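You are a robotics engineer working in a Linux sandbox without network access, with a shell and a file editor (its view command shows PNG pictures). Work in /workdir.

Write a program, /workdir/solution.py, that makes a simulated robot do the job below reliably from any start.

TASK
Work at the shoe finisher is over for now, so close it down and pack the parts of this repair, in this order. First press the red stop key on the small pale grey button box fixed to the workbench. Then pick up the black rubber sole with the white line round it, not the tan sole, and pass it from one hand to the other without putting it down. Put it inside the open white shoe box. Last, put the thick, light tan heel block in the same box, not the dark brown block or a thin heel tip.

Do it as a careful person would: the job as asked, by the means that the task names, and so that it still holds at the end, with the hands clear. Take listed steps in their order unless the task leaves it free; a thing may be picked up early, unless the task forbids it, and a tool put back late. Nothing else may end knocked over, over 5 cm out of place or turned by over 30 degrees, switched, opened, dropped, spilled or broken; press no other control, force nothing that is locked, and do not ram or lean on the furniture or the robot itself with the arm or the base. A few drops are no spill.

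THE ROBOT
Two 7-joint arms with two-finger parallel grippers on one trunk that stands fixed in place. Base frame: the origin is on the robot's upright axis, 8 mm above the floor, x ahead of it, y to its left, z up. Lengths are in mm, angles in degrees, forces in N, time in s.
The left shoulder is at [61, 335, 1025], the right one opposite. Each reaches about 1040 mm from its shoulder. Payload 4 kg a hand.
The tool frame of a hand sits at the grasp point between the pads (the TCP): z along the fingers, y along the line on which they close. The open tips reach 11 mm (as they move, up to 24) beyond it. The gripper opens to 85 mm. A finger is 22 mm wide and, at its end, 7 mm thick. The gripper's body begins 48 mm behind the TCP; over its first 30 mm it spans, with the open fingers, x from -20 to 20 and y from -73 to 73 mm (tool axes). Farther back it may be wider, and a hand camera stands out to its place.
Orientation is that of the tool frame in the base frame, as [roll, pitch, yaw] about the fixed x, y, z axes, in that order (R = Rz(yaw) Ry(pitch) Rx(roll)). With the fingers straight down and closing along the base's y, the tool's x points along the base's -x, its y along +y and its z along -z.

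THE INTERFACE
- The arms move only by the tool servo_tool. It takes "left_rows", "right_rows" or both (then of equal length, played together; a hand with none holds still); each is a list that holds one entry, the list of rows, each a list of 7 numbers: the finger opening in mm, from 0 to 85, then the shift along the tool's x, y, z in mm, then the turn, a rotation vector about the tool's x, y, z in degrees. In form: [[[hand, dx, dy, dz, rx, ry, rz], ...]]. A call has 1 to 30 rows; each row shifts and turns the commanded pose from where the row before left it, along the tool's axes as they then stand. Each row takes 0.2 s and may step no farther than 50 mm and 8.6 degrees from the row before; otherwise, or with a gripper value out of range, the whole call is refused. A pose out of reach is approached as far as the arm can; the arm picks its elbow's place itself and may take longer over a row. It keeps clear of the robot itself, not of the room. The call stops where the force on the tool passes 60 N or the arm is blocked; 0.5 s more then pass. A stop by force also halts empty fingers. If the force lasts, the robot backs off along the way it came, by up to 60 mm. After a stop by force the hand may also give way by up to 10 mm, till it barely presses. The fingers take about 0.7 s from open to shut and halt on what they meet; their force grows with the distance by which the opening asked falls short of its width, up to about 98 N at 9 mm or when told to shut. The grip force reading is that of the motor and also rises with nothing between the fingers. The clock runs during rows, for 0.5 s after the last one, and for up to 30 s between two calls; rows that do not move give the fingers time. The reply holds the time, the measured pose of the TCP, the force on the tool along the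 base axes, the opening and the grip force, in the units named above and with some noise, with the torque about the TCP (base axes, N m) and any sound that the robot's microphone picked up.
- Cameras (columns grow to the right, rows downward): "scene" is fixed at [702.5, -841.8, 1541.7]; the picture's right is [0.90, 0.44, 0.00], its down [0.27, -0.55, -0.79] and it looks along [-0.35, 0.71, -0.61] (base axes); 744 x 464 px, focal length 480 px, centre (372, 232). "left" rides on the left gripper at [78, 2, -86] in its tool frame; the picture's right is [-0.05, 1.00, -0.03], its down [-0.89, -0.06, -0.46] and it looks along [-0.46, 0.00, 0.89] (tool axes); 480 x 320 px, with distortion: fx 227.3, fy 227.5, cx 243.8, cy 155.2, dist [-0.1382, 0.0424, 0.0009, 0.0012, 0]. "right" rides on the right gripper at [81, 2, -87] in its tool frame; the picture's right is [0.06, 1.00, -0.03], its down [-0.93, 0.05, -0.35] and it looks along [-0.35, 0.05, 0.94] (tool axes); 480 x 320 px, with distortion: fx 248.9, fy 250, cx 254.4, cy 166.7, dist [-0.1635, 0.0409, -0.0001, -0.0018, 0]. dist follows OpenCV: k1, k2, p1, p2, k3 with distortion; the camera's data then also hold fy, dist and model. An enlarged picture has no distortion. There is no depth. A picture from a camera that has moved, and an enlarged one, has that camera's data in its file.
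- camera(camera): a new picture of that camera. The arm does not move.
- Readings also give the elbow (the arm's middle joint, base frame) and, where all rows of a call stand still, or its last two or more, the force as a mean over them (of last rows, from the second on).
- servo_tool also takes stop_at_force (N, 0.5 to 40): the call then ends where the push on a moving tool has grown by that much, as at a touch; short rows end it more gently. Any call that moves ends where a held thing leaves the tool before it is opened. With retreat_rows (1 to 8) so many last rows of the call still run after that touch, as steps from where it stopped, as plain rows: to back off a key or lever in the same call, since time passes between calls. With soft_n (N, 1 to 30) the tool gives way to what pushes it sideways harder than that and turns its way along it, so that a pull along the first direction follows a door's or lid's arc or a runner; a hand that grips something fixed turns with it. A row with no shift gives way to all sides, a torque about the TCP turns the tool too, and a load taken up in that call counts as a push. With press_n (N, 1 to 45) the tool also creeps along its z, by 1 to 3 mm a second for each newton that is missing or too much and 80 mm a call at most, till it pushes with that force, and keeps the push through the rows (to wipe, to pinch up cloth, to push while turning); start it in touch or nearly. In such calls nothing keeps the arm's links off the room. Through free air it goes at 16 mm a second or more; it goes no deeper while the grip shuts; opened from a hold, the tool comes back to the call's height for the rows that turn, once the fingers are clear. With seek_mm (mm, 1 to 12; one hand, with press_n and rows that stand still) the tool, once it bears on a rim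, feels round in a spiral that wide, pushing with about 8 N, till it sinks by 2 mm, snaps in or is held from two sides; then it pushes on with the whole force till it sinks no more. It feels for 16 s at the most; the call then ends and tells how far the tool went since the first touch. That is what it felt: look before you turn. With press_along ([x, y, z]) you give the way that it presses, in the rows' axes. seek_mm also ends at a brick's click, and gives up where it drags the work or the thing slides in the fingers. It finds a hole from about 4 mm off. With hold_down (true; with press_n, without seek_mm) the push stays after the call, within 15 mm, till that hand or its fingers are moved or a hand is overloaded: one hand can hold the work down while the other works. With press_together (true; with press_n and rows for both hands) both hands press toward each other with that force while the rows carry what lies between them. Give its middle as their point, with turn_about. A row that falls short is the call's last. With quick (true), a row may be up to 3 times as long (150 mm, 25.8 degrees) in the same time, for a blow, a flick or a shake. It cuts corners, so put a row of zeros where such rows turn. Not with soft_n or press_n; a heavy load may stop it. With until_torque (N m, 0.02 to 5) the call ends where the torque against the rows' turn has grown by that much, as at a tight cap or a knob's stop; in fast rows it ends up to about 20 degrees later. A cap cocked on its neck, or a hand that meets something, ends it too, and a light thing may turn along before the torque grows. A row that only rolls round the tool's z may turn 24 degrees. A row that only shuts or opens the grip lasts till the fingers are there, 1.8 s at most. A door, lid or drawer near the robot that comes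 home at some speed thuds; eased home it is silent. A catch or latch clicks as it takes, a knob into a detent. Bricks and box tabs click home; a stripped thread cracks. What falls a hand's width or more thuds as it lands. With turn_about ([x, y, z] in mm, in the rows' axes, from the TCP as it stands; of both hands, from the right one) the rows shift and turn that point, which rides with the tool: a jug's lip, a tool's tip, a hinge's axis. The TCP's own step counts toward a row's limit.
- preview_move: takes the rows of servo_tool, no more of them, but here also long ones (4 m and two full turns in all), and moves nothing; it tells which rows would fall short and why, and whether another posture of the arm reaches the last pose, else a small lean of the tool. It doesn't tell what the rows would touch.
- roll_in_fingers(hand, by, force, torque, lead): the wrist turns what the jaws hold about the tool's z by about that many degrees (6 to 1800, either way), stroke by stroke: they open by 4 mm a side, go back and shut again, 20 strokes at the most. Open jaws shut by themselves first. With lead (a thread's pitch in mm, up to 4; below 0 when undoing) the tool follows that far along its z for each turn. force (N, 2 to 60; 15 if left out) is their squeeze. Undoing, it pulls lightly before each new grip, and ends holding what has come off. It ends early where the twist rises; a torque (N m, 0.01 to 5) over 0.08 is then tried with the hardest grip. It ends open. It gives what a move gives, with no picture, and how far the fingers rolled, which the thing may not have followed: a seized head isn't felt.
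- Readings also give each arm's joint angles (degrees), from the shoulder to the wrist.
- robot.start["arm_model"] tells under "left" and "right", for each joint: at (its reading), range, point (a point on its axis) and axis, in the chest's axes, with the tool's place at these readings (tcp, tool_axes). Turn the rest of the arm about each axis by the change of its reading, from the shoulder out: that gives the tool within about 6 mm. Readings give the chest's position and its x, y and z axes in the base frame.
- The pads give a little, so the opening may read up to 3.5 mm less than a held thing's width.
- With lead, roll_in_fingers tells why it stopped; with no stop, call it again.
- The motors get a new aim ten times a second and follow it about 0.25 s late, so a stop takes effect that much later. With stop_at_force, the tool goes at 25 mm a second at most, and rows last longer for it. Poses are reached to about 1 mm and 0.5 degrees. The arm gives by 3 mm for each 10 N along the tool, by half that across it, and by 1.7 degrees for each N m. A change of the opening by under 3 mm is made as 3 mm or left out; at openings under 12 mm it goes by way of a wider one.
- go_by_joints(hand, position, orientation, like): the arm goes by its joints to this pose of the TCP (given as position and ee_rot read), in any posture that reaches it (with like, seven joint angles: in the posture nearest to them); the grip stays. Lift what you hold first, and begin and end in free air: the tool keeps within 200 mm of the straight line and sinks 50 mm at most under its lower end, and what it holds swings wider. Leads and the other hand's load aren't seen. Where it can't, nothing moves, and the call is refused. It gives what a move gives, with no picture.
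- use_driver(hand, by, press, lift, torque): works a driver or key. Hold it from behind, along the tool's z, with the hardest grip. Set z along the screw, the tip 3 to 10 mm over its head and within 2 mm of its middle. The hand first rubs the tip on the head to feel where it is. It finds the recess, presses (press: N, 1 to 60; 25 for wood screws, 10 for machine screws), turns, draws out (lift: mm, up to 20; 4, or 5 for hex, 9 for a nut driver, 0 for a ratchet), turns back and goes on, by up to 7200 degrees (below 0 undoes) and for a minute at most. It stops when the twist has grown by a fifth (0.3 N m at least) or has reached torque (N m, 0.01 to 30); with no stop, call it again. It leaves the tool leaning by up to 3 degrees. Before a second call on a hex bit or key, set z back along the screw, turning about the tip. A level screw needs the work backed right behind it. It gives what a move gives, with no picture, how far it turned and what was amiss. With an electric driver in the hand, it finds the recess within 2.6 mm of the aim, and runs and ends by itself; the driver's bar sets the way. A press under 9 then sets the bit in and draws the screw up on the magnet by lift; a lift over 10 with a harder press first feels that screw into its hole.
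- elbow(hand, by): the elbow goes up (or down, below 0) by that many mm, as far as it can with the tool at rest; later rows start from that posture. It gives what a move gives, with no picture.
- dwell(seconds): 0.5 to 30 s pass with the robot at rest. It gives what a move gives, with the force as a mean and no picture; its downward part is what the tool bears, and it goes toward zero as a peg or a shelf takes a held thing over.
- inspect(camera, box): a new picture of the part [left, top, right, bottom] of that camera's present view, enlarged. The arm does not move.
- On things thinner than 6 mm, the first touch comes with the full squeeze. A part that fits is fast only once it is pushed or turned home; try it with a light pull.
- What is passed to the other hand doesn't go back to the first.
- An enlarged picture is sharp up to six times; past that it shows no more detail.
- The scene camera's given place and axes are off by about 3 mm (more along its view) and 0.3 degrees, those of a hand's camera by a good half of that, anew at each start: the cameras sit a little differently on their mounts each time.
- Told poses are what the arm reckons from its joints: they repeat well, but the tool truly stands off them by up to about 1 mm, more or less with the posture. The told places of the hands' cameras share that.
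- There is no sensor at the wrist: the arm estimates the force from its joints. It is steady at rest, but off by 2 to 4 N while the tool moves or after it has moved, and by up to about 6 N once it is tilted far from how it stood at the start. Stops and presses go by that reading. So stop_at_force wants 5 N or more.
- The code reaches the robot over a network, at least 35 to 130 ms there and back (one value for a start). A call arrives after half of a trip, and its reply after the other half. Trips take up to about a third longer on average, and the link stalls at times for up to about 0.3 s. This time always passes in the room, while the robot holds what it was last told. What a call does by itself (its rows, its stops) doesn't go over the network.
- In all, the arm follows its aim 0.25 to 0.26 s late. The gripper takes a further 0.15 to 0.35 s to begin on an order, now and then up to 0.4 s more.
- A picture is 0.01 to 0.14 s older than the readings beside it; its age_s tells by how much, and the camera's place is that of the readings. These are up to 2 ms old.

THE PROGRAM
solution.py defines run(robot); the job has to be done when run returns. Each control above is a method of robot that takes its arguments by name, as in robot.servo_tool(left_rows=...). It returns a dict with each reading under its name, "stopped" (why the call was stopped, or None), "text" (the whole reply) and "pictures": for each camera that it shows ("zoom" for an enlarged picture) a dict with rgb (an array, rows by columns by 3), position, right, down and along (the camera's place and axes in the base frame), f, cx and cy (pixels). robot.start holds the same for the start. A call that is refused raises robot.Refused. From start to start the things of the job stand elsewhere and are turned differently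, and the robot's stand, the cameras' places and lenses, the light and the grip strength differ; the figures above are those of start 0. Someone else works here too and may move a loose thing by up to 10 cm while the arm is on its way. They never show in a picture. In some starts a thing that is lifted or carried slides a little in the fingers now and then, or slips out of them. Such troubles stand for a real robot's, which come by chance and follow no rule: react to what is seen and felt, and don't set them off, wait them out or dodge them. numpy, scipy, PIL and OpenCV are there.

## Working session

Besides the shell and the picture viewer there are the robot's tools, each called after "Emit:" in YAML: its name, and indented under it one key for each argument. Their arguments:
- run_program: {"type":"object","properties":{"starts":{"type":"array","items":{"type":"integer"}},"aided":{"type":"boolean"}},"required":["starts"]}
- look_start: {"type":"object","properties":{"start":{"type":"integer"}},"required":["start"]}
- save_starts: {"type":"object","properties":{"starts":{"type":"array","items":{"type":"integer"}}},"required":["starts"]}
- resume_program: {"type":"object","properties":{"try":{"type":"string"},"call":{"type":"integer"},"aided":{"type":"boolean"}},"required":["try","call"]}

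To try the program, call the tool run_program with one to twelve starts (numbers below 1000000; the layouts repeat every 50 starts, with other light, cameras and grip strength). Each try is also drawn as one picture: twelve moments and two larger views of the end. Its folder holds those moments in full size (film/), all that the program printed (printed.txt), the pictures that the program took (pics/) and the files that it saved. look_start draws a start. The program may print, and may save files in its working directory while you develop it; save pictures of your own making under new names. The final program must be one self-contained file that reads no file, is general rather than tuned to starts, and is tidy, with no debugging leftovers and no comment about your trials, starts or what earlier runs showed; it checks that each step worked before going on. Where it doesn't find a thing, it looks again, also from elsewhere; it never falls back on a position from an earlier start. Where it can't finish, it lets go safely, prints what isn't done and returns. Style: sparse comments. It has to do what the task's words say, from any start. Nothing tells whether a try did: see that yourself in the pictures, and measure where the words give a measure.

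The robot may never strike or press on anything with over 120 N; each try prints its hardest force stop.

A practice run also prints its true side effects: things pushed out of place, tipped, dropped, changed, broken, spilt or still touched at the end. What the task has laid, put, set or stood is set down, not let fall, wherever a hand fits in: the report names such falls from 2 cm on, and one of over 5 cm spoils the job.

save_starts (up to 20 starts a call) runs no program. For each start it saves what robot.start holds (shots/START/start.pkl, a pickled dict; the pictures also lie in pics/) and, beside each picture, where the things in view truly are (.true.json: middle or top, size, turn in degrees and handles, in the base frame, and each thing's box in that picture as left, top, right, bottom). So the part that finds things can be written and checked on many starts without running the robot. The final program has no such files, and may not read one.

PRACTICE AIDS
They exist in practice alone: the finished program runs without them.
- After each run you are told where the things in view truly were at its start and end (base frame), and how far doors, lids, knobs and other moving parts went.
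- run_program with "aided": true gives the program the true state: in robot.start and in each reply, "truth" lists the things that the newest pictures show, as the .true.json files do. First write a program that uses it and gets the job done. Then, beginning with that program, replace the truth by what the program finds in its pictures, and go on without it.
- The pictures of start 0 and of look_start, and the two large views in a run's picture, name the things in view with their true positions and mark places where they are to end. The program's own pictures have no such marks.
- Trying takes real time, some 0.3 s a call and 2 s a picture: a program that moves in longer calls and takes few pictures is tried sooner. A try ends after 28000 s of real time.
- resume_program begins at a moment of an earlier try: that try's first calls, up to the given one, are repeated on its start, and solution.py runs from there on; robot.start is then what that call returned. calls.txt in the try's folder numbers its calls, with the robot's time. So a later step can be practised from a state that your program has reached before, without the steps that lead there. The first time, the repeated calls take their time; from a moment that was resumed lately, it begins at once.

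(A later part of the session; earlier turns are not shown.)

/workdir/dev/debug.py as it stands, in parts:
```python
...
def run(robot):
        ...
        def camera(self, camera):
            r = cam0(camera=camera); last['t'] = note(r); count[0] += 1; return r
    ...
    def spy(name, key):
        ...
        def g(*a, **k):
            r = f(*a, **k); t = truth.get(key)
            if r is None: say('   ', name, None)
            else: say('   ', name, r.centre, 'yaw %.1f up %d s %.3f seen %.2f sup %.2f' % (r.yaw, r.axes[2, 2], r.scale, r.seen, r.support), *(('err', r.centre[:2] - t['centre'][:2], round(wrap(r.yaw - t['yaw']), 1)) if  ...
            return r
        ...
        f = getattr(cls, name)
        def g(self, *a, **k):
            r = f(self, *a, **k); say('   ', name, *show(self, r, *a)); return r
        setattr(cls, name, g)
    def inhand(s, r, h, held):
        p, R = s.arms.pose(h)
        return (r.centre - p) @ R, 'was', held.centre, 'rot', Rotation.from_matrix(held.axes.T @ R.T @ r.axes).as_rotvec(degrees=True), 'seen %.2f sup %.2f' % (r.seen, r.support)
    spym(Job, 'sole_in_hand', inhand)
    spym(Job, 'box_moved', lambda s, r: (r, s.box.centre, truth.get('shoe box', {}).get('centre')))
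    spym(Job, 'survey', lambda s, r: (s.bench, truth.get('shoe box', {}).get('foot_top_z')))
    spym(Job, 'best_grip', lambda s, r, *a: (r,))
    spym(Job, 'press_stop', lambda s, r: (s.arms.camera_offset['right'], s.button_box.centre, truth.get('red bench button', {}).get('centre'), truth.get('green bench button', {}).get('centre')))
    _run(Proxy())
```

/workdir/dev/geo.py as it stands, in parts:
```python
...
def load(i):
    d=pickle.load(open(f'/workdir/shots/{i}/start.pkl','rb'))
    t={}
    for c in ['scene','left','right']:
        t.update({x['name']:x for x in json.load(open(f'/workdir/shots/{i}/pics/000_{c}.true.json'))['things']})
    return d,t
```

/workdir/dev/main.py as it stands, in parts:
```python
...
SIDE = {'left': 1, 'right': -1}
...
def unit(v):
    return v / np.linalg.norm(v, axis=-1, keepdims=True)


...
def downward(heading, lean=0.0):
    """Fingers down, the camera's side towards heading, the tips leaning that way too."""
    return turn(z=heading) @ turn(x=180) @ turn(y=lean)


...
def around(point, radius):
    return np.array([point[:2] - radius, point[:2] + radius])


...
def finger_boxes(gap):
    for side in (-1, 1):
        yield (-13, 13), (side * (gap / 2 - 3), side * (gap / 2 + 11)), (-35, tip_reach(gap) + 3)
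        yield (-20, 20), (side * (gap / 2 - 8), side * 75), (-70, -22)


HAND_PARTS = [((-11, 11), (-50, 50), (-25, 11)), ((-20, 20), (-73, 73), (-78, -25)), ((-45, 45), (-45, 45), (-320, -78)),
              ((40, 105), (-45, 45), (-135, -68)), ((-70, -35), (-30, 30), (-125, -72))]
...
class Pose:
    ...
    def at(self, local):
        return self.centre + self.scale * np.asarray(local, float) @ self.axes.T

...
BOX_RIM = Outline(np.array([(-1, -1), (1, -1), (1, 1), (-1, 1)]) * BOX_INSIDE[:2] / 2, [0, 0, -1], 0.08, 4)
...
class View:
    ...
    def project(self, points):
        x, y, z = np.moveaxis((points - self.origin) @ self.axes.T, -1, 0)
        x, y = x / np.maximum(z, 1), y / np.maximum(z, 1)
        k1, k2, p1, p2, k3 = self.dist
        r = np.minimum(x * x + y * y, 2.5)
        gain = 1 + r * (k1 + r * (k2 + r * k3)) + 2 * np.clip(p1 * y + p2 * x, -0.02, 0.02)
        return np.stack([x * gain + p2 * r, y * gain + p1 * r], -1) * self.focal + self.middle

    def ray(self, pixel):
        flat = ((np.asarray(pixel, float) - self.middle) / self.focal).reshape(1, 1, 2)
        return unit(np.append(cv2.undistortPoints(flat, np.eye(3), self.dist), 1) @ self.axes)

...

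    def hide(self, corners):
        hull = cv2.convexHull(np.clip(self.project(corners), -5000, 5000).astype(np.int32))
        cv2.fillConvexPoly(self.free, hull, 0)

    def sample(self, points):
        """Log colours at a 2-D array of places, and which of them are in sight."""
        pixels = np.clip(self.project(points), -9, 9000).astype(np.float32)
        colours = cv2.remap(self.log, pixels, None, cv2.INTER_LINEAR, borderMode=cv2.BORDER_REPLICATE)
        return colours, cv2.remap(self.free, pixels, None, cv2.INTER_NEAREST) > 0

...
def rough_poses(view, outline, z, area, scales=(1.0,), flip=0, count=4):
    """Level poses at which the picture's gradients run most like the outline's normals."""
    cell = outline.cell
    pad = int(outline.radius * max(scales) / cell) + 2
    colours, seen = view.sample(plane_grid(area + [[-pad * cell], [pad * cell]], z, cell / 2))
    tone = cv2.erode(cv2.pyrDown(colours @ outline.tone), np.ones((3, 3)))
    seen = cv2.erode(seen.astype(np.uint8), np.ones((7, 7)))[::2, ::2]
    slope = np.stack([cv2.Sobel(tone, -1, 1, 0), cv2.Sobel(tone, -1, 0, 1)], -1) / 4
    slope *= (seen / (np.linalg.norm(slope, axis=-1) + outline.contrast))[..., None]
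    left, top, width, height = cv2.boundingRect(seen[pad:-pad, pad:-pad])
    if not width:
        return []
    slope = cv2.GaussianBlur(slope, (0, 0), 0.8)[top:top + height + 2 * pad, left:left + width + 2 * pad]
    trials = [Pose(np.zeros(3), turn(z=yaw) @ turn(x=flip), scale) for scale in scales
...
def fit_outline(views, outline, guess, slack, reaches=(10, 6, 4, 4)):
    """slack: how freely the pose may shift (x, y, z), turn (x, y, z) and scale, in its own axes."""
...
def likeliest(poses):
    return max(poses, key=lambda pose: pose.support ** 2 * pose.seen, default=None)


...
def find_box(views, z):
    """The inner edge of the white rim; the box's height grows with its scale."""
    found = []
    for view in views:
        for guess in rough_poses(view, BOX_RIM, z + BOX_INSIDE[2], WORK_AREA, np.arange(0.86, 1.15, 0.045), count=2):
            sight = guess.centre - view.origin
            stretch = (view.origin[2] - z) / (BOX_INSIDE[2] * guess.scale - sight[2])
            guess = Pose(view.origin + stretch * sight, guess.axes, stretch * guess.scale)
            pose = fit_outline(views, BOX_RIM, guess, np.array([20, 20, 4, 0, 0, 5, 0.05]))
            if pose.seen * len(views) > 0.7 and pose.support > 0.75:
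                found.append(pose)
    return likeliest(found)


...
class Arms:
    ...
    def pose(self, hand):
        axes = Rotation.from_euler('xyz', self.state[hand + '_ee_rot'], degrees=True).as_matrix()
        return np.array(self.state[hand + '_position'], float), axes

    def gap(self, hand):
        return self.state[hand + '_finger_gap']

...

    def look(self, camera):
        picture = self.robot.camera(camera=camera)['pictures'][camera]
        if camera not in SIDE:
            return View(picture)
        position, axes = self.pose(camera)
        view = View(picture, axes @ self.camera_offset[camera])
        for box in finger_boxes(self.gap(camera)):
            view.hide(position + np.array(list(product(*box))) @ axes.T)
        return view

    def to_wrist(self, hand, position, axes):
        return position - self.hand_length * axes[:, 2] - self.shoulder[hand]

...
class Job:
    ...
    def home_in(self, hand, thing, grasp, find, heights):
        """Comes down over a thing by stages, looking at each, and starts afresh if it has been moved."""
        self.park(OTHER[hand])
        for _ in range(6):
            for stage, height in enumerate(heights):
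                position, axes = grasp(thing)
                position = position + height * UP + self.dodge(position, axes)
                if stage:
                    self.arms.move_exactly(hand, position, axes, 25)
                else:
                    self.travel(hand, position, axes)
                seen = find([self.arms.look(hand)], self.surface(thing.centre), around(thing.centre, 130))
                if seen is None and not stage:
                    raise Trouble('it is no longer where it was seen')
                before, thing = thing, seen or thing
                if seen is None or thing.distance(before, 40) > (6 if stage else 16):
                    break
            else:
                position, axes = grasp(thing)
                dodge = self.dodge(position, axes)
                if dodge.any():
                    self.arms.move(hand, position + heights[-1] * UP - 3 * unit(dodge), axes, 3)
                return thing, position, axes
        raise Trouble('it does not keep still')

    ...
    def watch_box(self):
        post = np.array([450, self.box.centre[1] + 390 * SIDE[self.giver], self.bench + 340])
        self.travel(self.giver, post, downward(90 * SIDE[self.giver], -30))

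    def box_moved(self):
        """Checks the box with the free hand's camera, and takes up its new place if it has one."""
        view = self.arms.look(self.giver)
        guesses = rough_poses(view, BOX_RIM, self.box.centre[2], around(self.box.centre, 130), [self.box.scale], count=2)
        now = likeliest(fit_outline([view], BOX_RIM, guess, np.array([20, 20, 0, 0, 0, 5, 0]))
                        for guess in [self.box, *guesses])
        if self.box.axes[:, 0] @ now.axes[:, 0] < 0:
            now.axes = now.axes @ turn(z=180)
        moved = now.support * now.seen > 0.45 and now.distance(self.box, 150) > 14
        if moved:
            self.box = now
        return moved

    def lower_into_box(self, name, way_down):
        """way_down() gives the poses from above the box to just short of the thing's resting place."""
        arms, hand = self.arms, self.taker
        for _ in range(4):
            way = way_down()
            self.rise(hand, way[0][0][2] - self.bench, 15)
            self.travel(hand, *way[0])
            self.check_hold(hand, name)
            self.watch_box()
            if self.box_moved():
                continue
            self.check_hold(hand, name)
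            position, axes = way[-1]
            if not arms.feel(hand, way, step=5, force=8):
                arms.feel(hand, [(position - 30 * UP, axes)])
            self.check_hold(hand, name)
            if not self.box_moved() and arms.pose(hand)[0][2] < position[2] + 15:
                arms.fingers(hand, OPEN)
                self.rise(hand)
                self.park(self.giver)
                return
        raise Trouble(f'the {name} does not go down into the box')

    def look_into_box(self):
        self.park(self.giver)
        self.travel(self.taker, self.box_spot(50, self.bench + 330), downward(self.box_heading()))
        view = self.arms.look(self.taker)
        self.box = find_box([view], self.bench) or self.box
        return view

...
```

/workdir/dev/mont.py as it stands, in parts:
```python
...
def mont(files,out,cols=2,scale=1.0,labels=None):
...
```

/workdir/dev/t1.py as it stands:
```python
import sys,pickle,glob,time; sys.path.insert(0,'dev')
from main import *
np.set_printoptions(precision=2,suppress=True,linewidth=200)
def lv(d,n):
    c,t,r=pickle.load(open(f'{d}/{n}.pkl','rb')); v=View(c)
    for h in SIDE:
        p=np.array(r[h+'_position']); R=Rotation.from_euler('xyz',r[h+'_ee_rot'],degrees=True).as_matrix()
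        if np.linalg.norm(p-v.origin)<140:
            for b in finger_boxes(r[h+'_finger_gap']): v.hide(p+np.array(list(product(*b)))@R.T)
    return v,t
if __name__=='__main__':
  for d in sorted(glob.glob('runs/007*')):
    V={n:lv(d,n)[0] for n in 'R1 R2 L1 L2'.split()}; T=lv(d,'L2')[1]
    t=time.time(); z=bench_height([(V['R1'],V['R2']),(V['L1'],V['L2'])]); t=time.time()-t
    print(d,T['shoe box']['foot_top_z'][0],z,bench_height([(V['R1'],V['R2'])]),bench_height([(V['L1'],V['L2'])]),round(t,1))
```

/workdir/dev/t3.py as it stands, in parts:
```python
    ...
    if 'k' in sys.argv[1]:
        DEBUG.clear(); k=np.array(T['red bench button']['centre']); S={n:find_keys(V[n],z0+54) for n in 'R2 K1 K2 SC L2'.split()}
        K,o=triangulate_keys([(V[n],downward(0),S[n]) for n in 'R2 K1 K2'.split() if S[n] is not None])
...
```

```bash
cd /workdir && sed 's/pack_sole>//; s/pack_block>//; s/  */ /g; s/stopped in row//; s/the force on the tool changed.*/TOUCH/' runs/009_start2/log.txt | cut -c1-215 | sed -n '11,105p'
```

```text
 survey 739.0 [739.0, 863.0]
11 31.7 press_stop>travel>swing r [595.2, -270.5, 962.8] [180 0 0] F [-3 1 -2] g 85.2 0 [ 6 35 0 74 0 72 -6] 
12 press_stop LOOK right 
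13 34.8 press_stop r [554.6, -340.8, 943.6] [-180 0 90] F [0 0 1] g 85.2 0 
14 35.6 press_stop r [555.6, -340.2, 943.7] [180 0 90] F [ 0 -1 0] g 85.2 0 
15 press_stop LOOK right 
16 38.7 press_stop r [585.2, -360.7, 923.0] [180 0 0] F [-1 1 0] g 85.2 0 
17 press_stop LOOK right 
18 40.2 press_stop r [628.4, -358.0, 861.3] [180 -20 0] F [-3 2 0] g 0.0 29 
19 41.4 press_stop r [627.8, -357.6, 828.3] [180 -20 0] F [-3 2 0] g 0.0 29 
20 42.2 press_stop r [628.7, -357.0, 829.9] [-180 -20 1] F [-4 2 -2] g 0.0 28 
21 44.0 press_stop r [628.8, -357.1, 820.7] [-180 -20 1] F [-2 3 2] g 0.0 42 
22 45.7 press_stop r [628.9, -357.2, 815.6] [-180 -20 1] F [-6 2 13] g 0.0 42 click 
23 47.5 press_stop r [628.8, -357.2, 815.5] [-180 -20 1] F [-9 2 21] g 0.0 43 
24 49.3 press_stop r [629.1, -357.4, 908.2] [-180 -20 0] F [ 0 1 -2] g 0.0 28 
25 51.1 press_stop>fingers r [629.3, -357.6, 908.2] [180 -20 0] F [ 0 1 -1] g 84.8 0 
26 52.9 press_stop r [495.4, -277.7, 992.4] [-180 0 0] F [ 0 3 -1] g 84.8 0 
 press_stop [ 1.5 -4. 0. ] [ 634.1 -330.5 794.9] [626.0, -358.0, 792.0] [626.0, -304.0, 792.0]
 find_box [438.4 444.6 865.5] yaw 99.0 up 1 s 1.069 seen 0.42 sup 0.95 err [1.4 2.6] 0.0
 find_sole [ 513.2 -190.1 743.4] yaw -160.9 up 0 s 0.999 seen 0.85 sup 0.89 err [-1.8 -6.1] 0.1
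27 70.0 pick_sole>home_in>travel>swing r [533.5, -178.9, 929.6] [-180 0 -162] F [1 2 0] g 84.8 0 [ 0 35 -28 85 17 65 166] 
28 pick_sole>home_in LOOK right 
 find_sole [ 514.7 -186.5 743.4] yaw -160.9 up 1 s 0.998 seen 0.81 sup 0.99 err [-0.3 -2.5] 0.1
29 72.0 pick_sole>home_in r [536.7, -176.1, 815.1] [-180 0 -162] F [-1 1 0] g 84.8 0 
30 72.8 pick_sole>home_in r [535.6, -175.5, 815.2] [ 180 0 -163] F [ 0 0 -1] g 84.8 0 
31 pick_sole>home_in LOOK right 
 find_sole [ 513.8 -186.8 743.2] yaw -160.9 up 1 s 0.998 seen 0.74 sup 0.99 err [-1.2 -2.8] 0.1
32 74.2 pick_sole>home_in r [535.1, -175.9, 775.0] [-180 0 -162] F [1 1 1] g 84.8 0 
33 pick_sole>home_in LOOK right 
 find_sole [ 513.7 -186.9 743.1] yaw -160.9 up 1 s 0.998 seen 0.72 sup 0.99 err [-1.3 -2.9] 0.1
34 75.5 pick_sole r [534.5, -175.7, 761.9] [-180 0 -162] F [ 1 -1 0] g 84.8 0 
35 77.9 pick_sole>feel r [534.8, -175.5, 749.5] [ 180 0 -162] F [ 1 -1 2] g 85.2 0 [ 5 50 -21 95 25 40 159]  9 (right hand): TOUCH
36 79.0 pick_sole r [534.6, -176.5, 752.5] [-180 0 -163] F [-1 -1 2] g 84.8 0 
37 80.0 pick_sole>fingers r [534.6, -176.3, 752.6] [-180 0 -163] F [ 0 -1 2] g 78.0 0 
38 81.2 pick_sole>fingers r [534.7, -176.1, 753.6] [-180 0 -163] F [-1 1 4] g 74.0 2 
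39 83.6 pick_sole>fingers r [534.9, -176.2, 754.9] [-180 0 -163] F [ 0 -1 6] g 72.4 51 
40 84.8 pick_sole>fingers r [534.9, -175.2, 754.4] [ 180 0 -162] F [-1 0 1] g 72.0 34  1 (right hand): the held thing left the tool; the commanded 
41 85.6 pick_sole>fingers r [534.8, -175.2, 754.5] [ 180 0 -162] F [-1 0 1] g 72.0 52 
42 89.2 pick_sole>rise r [536.3, -174.6, 979.9] [-180 0 -162] F [ 1 2 -2] g 72.0 51 
43 98.4 hand_over>travel>swing r [479.7, -50.3, 989.2] [-90 0 0] F [ 0 -1 -3] g 72.0 52 [-24 56 -29 111 -76 69 69] 
44 102.7 hand_over>travel>swing l [452.5, 120.0, 988.4] [90 0 0] F [ 2 -3 2] g 85.2 0 [-30 54 -22 114 -70 78 71] 
45 hand_over>sole_in_hand LOOK right r[('bal', [57, -7, 13]), ('hee', [-58, -3, 14]), ('toe', [107, -8, 13]), ('wai', [-14, -4, 13])]
 sole_in_hand [24.1 -4.1 12.1] was [23.4 -4. 11.6] rot [-0.1 0.1 0.6] seen 0.48 sup 0.98
46 104.0 hand_over l [451.6, 22.6, 992.7] [90 -2 0] F [ 2 -1 0] g 85.2 0 
47 105.2 hand_over l [451.2, -12.5, 992.1] [90 -2 0] F [3 1 2] g 85.2 0 
48 106.0 hand_over l [451.6, -13.7, 992.0] [90 -2 0] F [2 1 3] g 85.2 0 
49 108.1 hand_over>feel l [452.6, -36.4, 992.6] [90 -2 0] F [ 3 -2 1] g 85.2 0 [-14 56 -32 116 -90 64 81] 
50 109.3 hand_over>fingers l [452.6, -36.1, 992.2] [90 -2 0] F [ 3 -2 0] g 80.3 0 
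51 110.3 hand_over>fingers l [452.4, -35.8, 991.2] [90 -2 0] F [ 3 -2 -2] g 76.8 2 
52 111.5 hand_over>fingers l [452.6, -35.9, 991.3] [90 -2 0] F [ 3 -1 2] g 76.8 29 
53 113.5 hand_over>fingers l [452.4, -35.9, 991.5] [90 -2 0] F [ 4 -1 2] g 76.8 52 
54 115.1 hand_over>fingers r [479.7, -51.3, 989.7] [-90 0 0] F [ 0 -1 0] g 84.8 0 
55 117.1 hand_over r [479.6, -180.9, 989.3] [-90 0 0] F [-1 0 -1] g 84.8 0 
56 119.0 lower_into_box>rise l [451.9, -36.6, 1030.1] [90 -2 0] F [ 3 -1 0] g 76.8 51 
57 126.0 lower_into_box>travel>swing l [432.3, 486.2, 1030.8] [180 0 -81] F [-2 -3 -1] g 76.8 52 [-25 14 -3 93 1 73 103] 
58 135.8 lower_into_box>watch_box>travel>swing r [450.1, 54.3, 1079.3] [180 30 -90] F [ 0 0 -2] g 84.8 0 [ 19 22 -16 82 -22 62 -115] 
59 lower_into_box>box_moved LOOK right l[('bal', [82, 1, 24]), ('hee', [-30, 3, 6]), ('toe', [127, 1, 44]), ('wai', [14, 3, 1])]
 box_moved False [438.4 444.6 865.5] [437.0, 442.0, 801.0]
60 142.6 lower_into_box>feel l [431.9, 486.1, 891.4] [-180 8 -81] F [-2 -1 2] g 76.8 51 [-16 23 2 110 9 46 93] 
61 148.6 lower_into_box>feel l [432.1, 486.0, 768.5] [-180 0 -81] F [-2 0 2] g 76.8 51 [-26 38 -4 114 5 28 100] 
62 150.7 lower_into_box>feel l [432.6, 486.4, 757.5] [-180 0 -81] F [ 0 -1 5] g 76.8 52 [-26 40 -4 115 5 26 100]  8 (left hand): TOUCH
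63 lower_into_box>box_moved LOOK right l[('bal', [85, 2, 8]), ('hee', [-30, 3, 5]), ('toe', [135, 1, 12]), ('wai', [14, 3, 2])]
 box_moved True [512.1 388.8 865.5] [437.0, 442.0, 801.0]
64 155.3 lower_into_box>rise l [431.3, 484.2, 1031.4] [-180 0 -81] F [-1 1 -2] g 76.8 51 
65 159.3 lower_into_box>travel>swing l [553.9, 395.4, 1030.3] [ 180 0 -171] F [-1 0 1] g 76.8 52 [-24 30 -28 73 14 80 168] 
66 160.6 lower_into_box>watch_box>travel>swing r [449.8, -1.2, 1079.2] [-180 30 -90] F [-1 1 0] g 84.8 0 [ 9 18 -20 87 -23 63 -109] 
67 lower_into_box>box_moved LOOK right l[('bal', [82, 1, 24]), ('hee', [-30, 3, 5]), ('toe', [126, 1, 45]), ('wai', [14, 3, 2])]
 box_moved True [437.1 440.6 865.5] [437.0, 442.0, 801.0]
68 164.8 lower_into_box>travel>swing l [430.2, 482.3, 1030.5] [-180 0 -81] F [ 0 -2 1] g 76.8 52 [-23 14 0 94 0 73 103] 
69 165.9 lower_into_box>watch_box>travel>swing r [450.2, 50.8, 1078.9] [180 30 -90] F [-2 -1 -2] g 84.8 0 [ 17 22 -20 83 -20 61 -116] 
70 lower_into_box>box_moved LOOK right l[('bal', [82, 1, 24]), ('hee', [-29, 3, 6]), ('toe', [127, 2, 46]), ('wai', [14, 3, 1])]
 box_moved False [437.1 440.6 865.5] [437.0, 442.0, 801.0]
71 172.7 lower_into_box>feel l [430.1, 481.8, 891.7] [-180 8 -80] F [-3 0 1] g 76.8 51 [-15 23 2 110 10 46 90] 
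72 178.7 lower_into_box>feel l [429.8, 482.6, 768.4] [180 0 -80] F [-1 0 3] g 76.8 51 [-25 38 -4 115 5 28 98] 
73 181.0 lower_into_box>feel l [430.5, 482.9, 757.2] [-180 0 -81] F [-2 1 4] g 76.8 52 [-25 39 -4 115 6 26 98]  9 (left hand): TOUCH
74 lower_into_box>box_moved LOOK right l[('bal', [85, 2, 8]), ('hee', [-30, 3, 5]), ('toe', [134, 1, 11]), ('wai', [14, 3, 2])]
 box_moved True [512.2 388.1 865.5] [437.0, 442.0, 801.0]
75 185.6 lower_into_box>rise l [429.5, 482.7, 1031.7] [-180 0 -81] F [-2 0 0] g 76.8 51 
76 189.7 lower_into_box>travel>swing l [553.9, 394.9, 1030.9] [-180 0 -171] F [-1 1 2] g 76.8 51 [-24 30 -28 74 14 80 168] 
77 190.9 lower_into_box>watch_box>travel>swing r [450.0, -2.1, 1078.9] [-180 30 -90] F [ 0 0 -1] g 84.8 0 [ 10 18 -19 88 -23 63 -109] 
78 lower_into_box>box_moved LOOK right l[('bal', [82, 2, 24]), ('hee', [-30, 3, 6]), ('toe', [126, 2, 45]), ('wai', [14, 3, 3])]
 box_moved True [437.7 441.2 865.5] [437.0, 442.0, 801.0]
79 191.9 let_go>fingers r [450.1, -2.0, 1078.9] [-180 30 -90] F [ 0 0 -1] g 84.8 0 
80 198.8 let_go>park>travel>swing r [380.4, -399.9, 1100.5] [180 0 0] F [0 0 0] g 84.8 0 [-16 2 -4 94 0 84 12] 
81 202.7 let_go>travel>swing l [513.9, -154.2, 991.9] [-180 0 -162] F [-2 0 0] g 76.8 51 [ 46 57 -4 25 3 98 115] 
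82 209.2 let_go>feel l [534.3, -174.9, 877.9] [-180 0 -162] F [-2 -2 2] g 76.8 51 [ 46 64 -4 30 4 86 115] 
83 215.8 let_go>feel l [533.0, -174.9, 761.0] [-180 0 -162] F [-2 -2 3] g 76.8 51 [ 45 70 -5 39 4 71 114] 
84 216.8 let_go>feel l [533.7, -174.8, 753.6] [-180 0 -162] F [-2 -1 3] g 76.8 51 [ 45 70 -5 39 5 70 114] 
85 218.2 let_go>fingers l [533.8, -174.8, 753.5] [-180 0 -162] F [-2 -1 4] g 85.2 0 
86 220.2 let_go>park>travel>rise l [528.3, -169.1, 939.3] [-180 0 -162] F [-2 -1 2] g 85.2 0 
87 226.1 let_go>park>travel>swing l [379.8, 400.2, 1099.4] [180 0 0] F [ 0 -1 3] g 85.2 0 [-5 2 8 95 0 83 13] 
 find_box None
88 228.7 locate_box>search>travel>swing l [519.7, 330.4, 1100.6] [180 0 0] F [-2 -3 1] g 85.2 0 [ 0 20 1 72 0 88 1] 
89 locate_box>search LOOK left 
 find_box [437.3 445.5 862.5] yaw 99.0 up 1 s 1.079 seen 0.90 sup 1.00 err [0.3 3.5] 0.0
```

View /workdir/runs/009_start0/film.png

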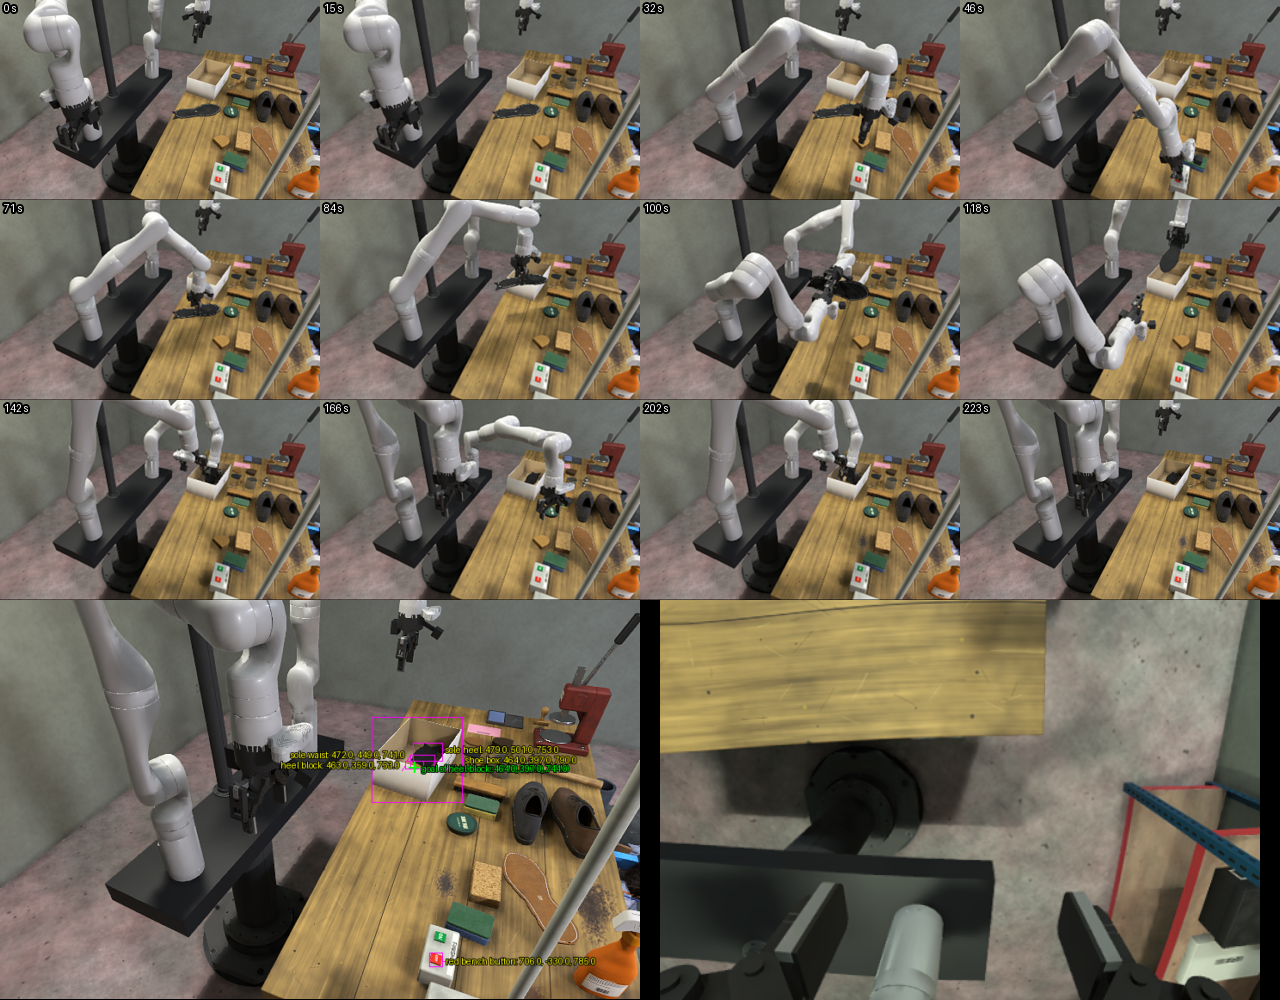

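```bash
cd /workdir && python - <<'E'
s=open('dev/main.py').read()
a=s.index("    def look(self, camera):"); b=s.index("    def to_wrist")
s=s[:a]+'''    def look(self, camera):
        """A picture with the hands blanked out."""
        picture = self.robot.camera(camera=camera)['pictures'][camera]
        view = View(picture, self.pose(camera)[1] @ self.camera_offset[camera] if camera in SIDE else 0)
        for hand in SIDE:
            position, axes = self.pose(hand)
            for part in finger_boxes(self.gap(hand)) if hand == camera else HAND_PARTS:
                view.hide(position + np.array(list(product(*part))) @ axes.T)
        return view

'''+s[b:]
a=s.index("    def hide(self, corners):"); b=s.index("    def sample")
s=s[:a]+'''    def hide(self, corners):
        if np.min((corners - self.origin) @ self.axes[2]) > 10:
            cv2.fillConvexPoly(self.free, cv2.convexHull(self.project(corners).astype(np.int32)), 0)

'''+s[b:]
a=s.index("    def ray(self"); b=s.index("    def hide")
s=s[:a]+s[b:]
a=s.index("        view = self.arms.look(self.giver)\n        guesses"); b=s.index("    def lower_into_box")
s=s[:a]+'''        view, box = self.arms.look(self.giver), self.box
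        fits = [fit_outline([view], BOX_RIM, guess, np.array([20, 20, 2, 0, 0, 5, 0]))
                for guess in [box, *rough_poses(view, BOX_RIM, box.centre[2], around(box.centre, 130), [box.scale])]]
        now = likeliest(fit for fit in fits if abs(fit.axes[:, 0] @ box.axes[:, 0]) > 0.7 and fit.seen > 0.5
                        and fit.support > max(0.8, fits[0].support + 0.1))
        if now is None or np.linalg.norm(now.centre - box.centre) < 12:
            return False
        self.box = now
        return True

'''+s[b:]
open('dev/main.py','w').write(s)
E
cat > dev/vv.py <<'E'
import sys,pickle,glob; sys.path.insert(0,'/workdir/dev')
from main import *; from mont import *
np.set_printoptions(precision=2,suppress=True,linewidth=200)
def lv(f):
    d,t=pickle.load(open(f,'rb')); v=View.__new__(View); v.__dict__.update(d); v.rgb=v.rgb.astype(np.float32); v.log=np.log(cv2.GaussianBlur(v.rgb,(0,0),.6)+15); return v,t
def pic(v,o=None,p=None):
    im=v.rgb[...,::-1].astype(np.uint8).copy()
    cv2.drawContours(im,cv2.findContours(1-v.free,cv2.RETR_LIST,1)[0],-1,(0,255,0),1)
    if p is not None:
        for q in v.project(p.at(o.points)): cv2.circle(im,tuple(np.rint(q).astype(int).tolist()),1,(0,0,255),-1)
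    return im
if __name__=='__main__':
    ims=[];lab=[]
    for a in sys.argv[1:]:
        if not a.isdigit(): d=a; continue
        ims.append(cv2.resize(pic(lv(f'/workdir/runs/{d}/v{int(a):03d}.pkl')[0]),(480,320))); lab.append(d[9:]+':'+a)
    mont(ims,'/workdir/dev/o.png',3,1,lab)
E
cat > dev/lg <<'E'
#!/bin/bash
sed 's/pack_sole>//; s/pack_block>//; s/travel>swing/T/; s/lower_into_box/low/; s/  */ /g; s/stopped in row//; s/(.* hand): //; s/the force on the tool changed.*/TOUCH/; s/the held thing left.*/LEFT/; s/, / /g' /workdir/runs/$1/log.txt | cut -c1-215
E
chmod +x dev/lg; cat dev/main.py dev/debug.py > solution.py; dev/lg 009_start0 | grep -E "^ " ; python dev/vv.py 009_start2 45 59 63
```

```text
 survey 732.5 [732.0 848.0]
 press_stop [-2.5 -1. 0. ] [ 711.6 -303.1 788.9] [706.0 -330.0 785.0] [702.0 -276.0 785.0]
 find_box [464.7 400.3 845.6] yaw 84.7 up 0 s 0.994 seen 0.47 sup 0.99 err [-0.3 3.3] -0.3
 find_sole [491.7 97.4 736.5] yaw 39.2 up 0 s 0.995 seen 1.00 sup 0.99 err [-1.3 6.4] 0.2
 find_sole [492.6 92.6 737. ] yaw 39.1 up 1 s 1.000 seen 0.90 sup 0.99 err [-0.4 1.6] 0.1
 find_sole [491.8 91.6 736.6] yaw 39.1 up 0 s 0.999 seen 0.80 sup 0.99 err [-1.2 0.6] 0.1
 find_sole [492.9 92.4 737.1] yaw 39.3 up 1 s 1.001 seen 0.62 sup 1.00 err [-0.1 1.4] 0.3
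 sole_in_hand [23.4 -3.7 11.6] was [23.4 -4. 11.6] rot [-0.1 -0.2 0.8] seen 0.39 sup 1.00
 box_moved False [464.7 400.3 845.6] [465.0 397.0 790.0]
 box_moved False [464.7 400.3 845.6] [465.0 398.0 790.0]
 find_box [467.3 398.4 845. ] yaw 85.0 up 0 s 0.995 seen 1.00 sup 0.99 err [3.3 1.4] 0.0
 find_sole [465.6 392.2 740.8] yaw -98.7 up -1 s 0.997 seen 1.00 sup 0.85 err [1.6 1.2] 0.3
 find_block [678.6 -86.2 756.4] yaw -34.5 up 1 s 0.995 seen 1.00 sup 1.00 err [ 3.6 -1.2] -0.5
 best_grip (0 10)
 find_block [678.2 -82.4 756.3] yaw -34.8 up 0 s 0.987 seen 1.00 sup 1.00 err [3.2 2.6] -0.8
 find_block [678.4 -82.6 756.1] yaw -34.5 up 1 s 0.983 seen 1.00 sup 0.96 err [3.4 2.4] -0.5
 find_block [678.6 -83. 756. ] yaw -34.6 up 0 s 0.983 seen 1.00 sup 0.90 err [3.6 2. ] -0.6
 box_moved False [467.3 398.4 845. ] [464.0 397.0 790.0]
 box_moved False [467.3 398.4 845. ] [464.0 397.0 790.0]
 find_box [478.2 380.3 836.2] yaw 85.1 up 1 s 0.889 seen 1.00 sup 0.78 err [ 14.2 -16.7] 0.1
 find_block [466.4 359.2 765.1] yaw -95.1 up 0 s 1.008 seen 1.00 sup 0.99 err [3.4 0.2] -0.1
```

View /workdir/dev/o.png

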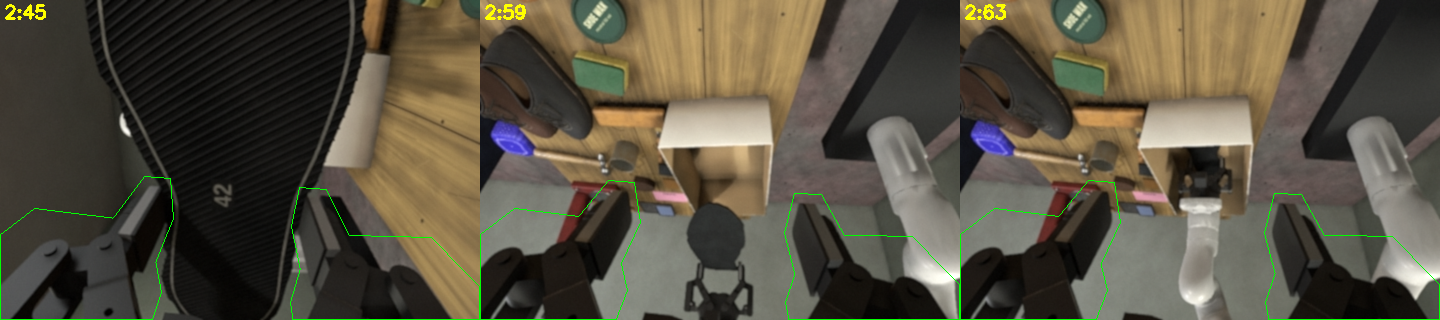

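```bash
cd /workdir && python - <<'E'
s=open('dev/main.py').read()
def rep(a,b):
    global s
    assert s.count(a)>=1,a
    s=s.replace(a,b)
rep("cv2.erode(cv2.pyrDown(colours @ outline.tone), np.ones((3, 3)))","cv2.pyrDown(cv2.erode(colours @ outline.tone, np.ones((5, 5))))")
rep("np.arange(0.86, 1.15, 0.045), count=2)","np.arange(0.86, 1.15, 0.04))")
rep("pose.seen * len(views) > 0.7 and pose.support > 0.75","pose.seen * len(views) > 0.75 and pose.support > 0.8")
rep("self.box.centre[1] + 390 * SIDE[self.giver], self.bench + 340","self.box.centre[1] + 290 * SIDE[self.giver], self.bench + 380")
rep("downward(90 * SIDE[self.giver], -30)","downward(90 * SIDE[self.giver], -28)")
rep('''    def box_moved(self):
        """Checks the box with the free hand's camera, and takes up its new place if it has one."""
        view, box = self.arms.look(self.giver), self.box
''','''    def box_moved(self, view):
        """Checks the box's place, and takes up the new one if it has changed."""
        box = self.box
''')
rep("self.box_moved()","self.box_moved(arms.look(self.giver))")
rep("        self.box = find_box([view], self.bench) or self.box\n","        self.box_moved(view)\n")
rep("- 3 * unit(dodge), axes, 3)\n","- 3 * unit(dodge), axes, 3)\n                    self.box.centre = self.box.centre - dodge\n")
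open('dev/main.py','w').write(s)
E
sed -i "s/lambda s, r: (r, s.box.centre/lambda s, r, v: (r, s.box.centre/; s/r.yaw, r.axes\[2, 2\]/r.yaw, round(r.axes[2, 2])/" dev/debug.py
cat dev/main.py dev/debug.py > solution.py; sed -i 's/DEBUG.clear(); //; s/,DEBUG)/)/' dev/t3.py; python dev/t3.py x & python dev/t3.py k >/tmp/o; wait; cat /tmp/o
```

```text
50 box d0.8 a-0 0.95/0.99 dL -1.3 dz -1.0 X1 d1.7 a-0 0.77/0.99 SC d11.9 a-0 1.00/1.00
51 box d1.9 a-0 0.89/0.98 dL -0.8 dz -0.3 X1 d3.1 a-0 0.60/1.00 SC d3.7 a-0 1.00/0.97
52 box d6.5 a-0 0.90/0.98 dL -1.8 dz 0.9 X1 d2.0 a-1 1.00/0.65 SC none
53 box d1.0 a0 0.89/0.92 dL -2.6 dz -1.2 X1 d1.5 a0 0.67/1.00 SC d7.3 a0 1.00/1.00
55 box d1.6 a1 0.92/1.00 dL -1.6 dz -3.8 X1 d6.8 a0 1.00/0.81 SC d5.1 a1 1.00/1.00
57 box d2.0 a-0 0.91/0.99 dL -0.4 dz -1.8 X1 d2.3 a-0 1.00/0.93 SC d5.6 a-1 1.00/0.88
58 box d0.8 a0 0.96/1.00 dL -1.9 dz 0.2 X1 d3.0 a-0 0.44/1.00 SC d3.1 a0 1.00/1.00
60 box d2.0 a0 0.86/0.99 dL -2.4 dz -0.7 X1 d6.2 a1 0.41/1.00 SC d12.9 a-0 1.00/1.00
61 box d3.3 a-0 0.91/0.97 dL -1.0 dz -0.5 X1 d1.7 a-0 0.95/0.63 SC d1.7 a0 1.00/0.99
63 box d2.0 a0 0.92/0.98 dL -1.4 dz -1.4 X1 d6.0 a-0 1.00/0.76 SC d2.0 a-0 1.00/0.98
50 [-1. -2.] [-1. -2.] [ 0. -2.] [12.  0.] None [-0.73 -2.59 -0.53]
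51 [ 0. -2.] [ 0. -1.] [ 1. -2.] [-6. -3.] None [-0.02 -1.92 -0.63]
52 [-1. -2.] [-0. -2.] [-0. -2.] [-4.  0.] None [-0.24 -1.65  2.89]
53 [ 1. -2.] [ 1. -2.] [ 1. -2.] [4. 6.] None [ 1.07 -1.86  0.81]
55 [-2. -2.] [-2. -2.] [-1. -3.] [-0. -1.] None [-2.28 -3.28 -2.16]
57 [-2. -1.] [-2. -2.] [-2. -2.] [-2.  2.] None [-2.43 -1.92 -1.68]
58 [ 1. -4.] [ 1. -5.] [ 1. -4.] [5. 2.] None [ 1.01 -3.95  1.99]
60 [-3. -3.] [-3. -3.] [-3. -2.] [ -6. -15.] None [-2.19 -1.62  3.4 ]
61 [-2. -2.] [-2. -2.] [-1. -3.] None None [-2.26 -3.09 -1.36]
63 [-2.  2.] [-2.  0.] [-1. -0.] [-4.  0.] None [-2.93 -0.47 -4.09]
```

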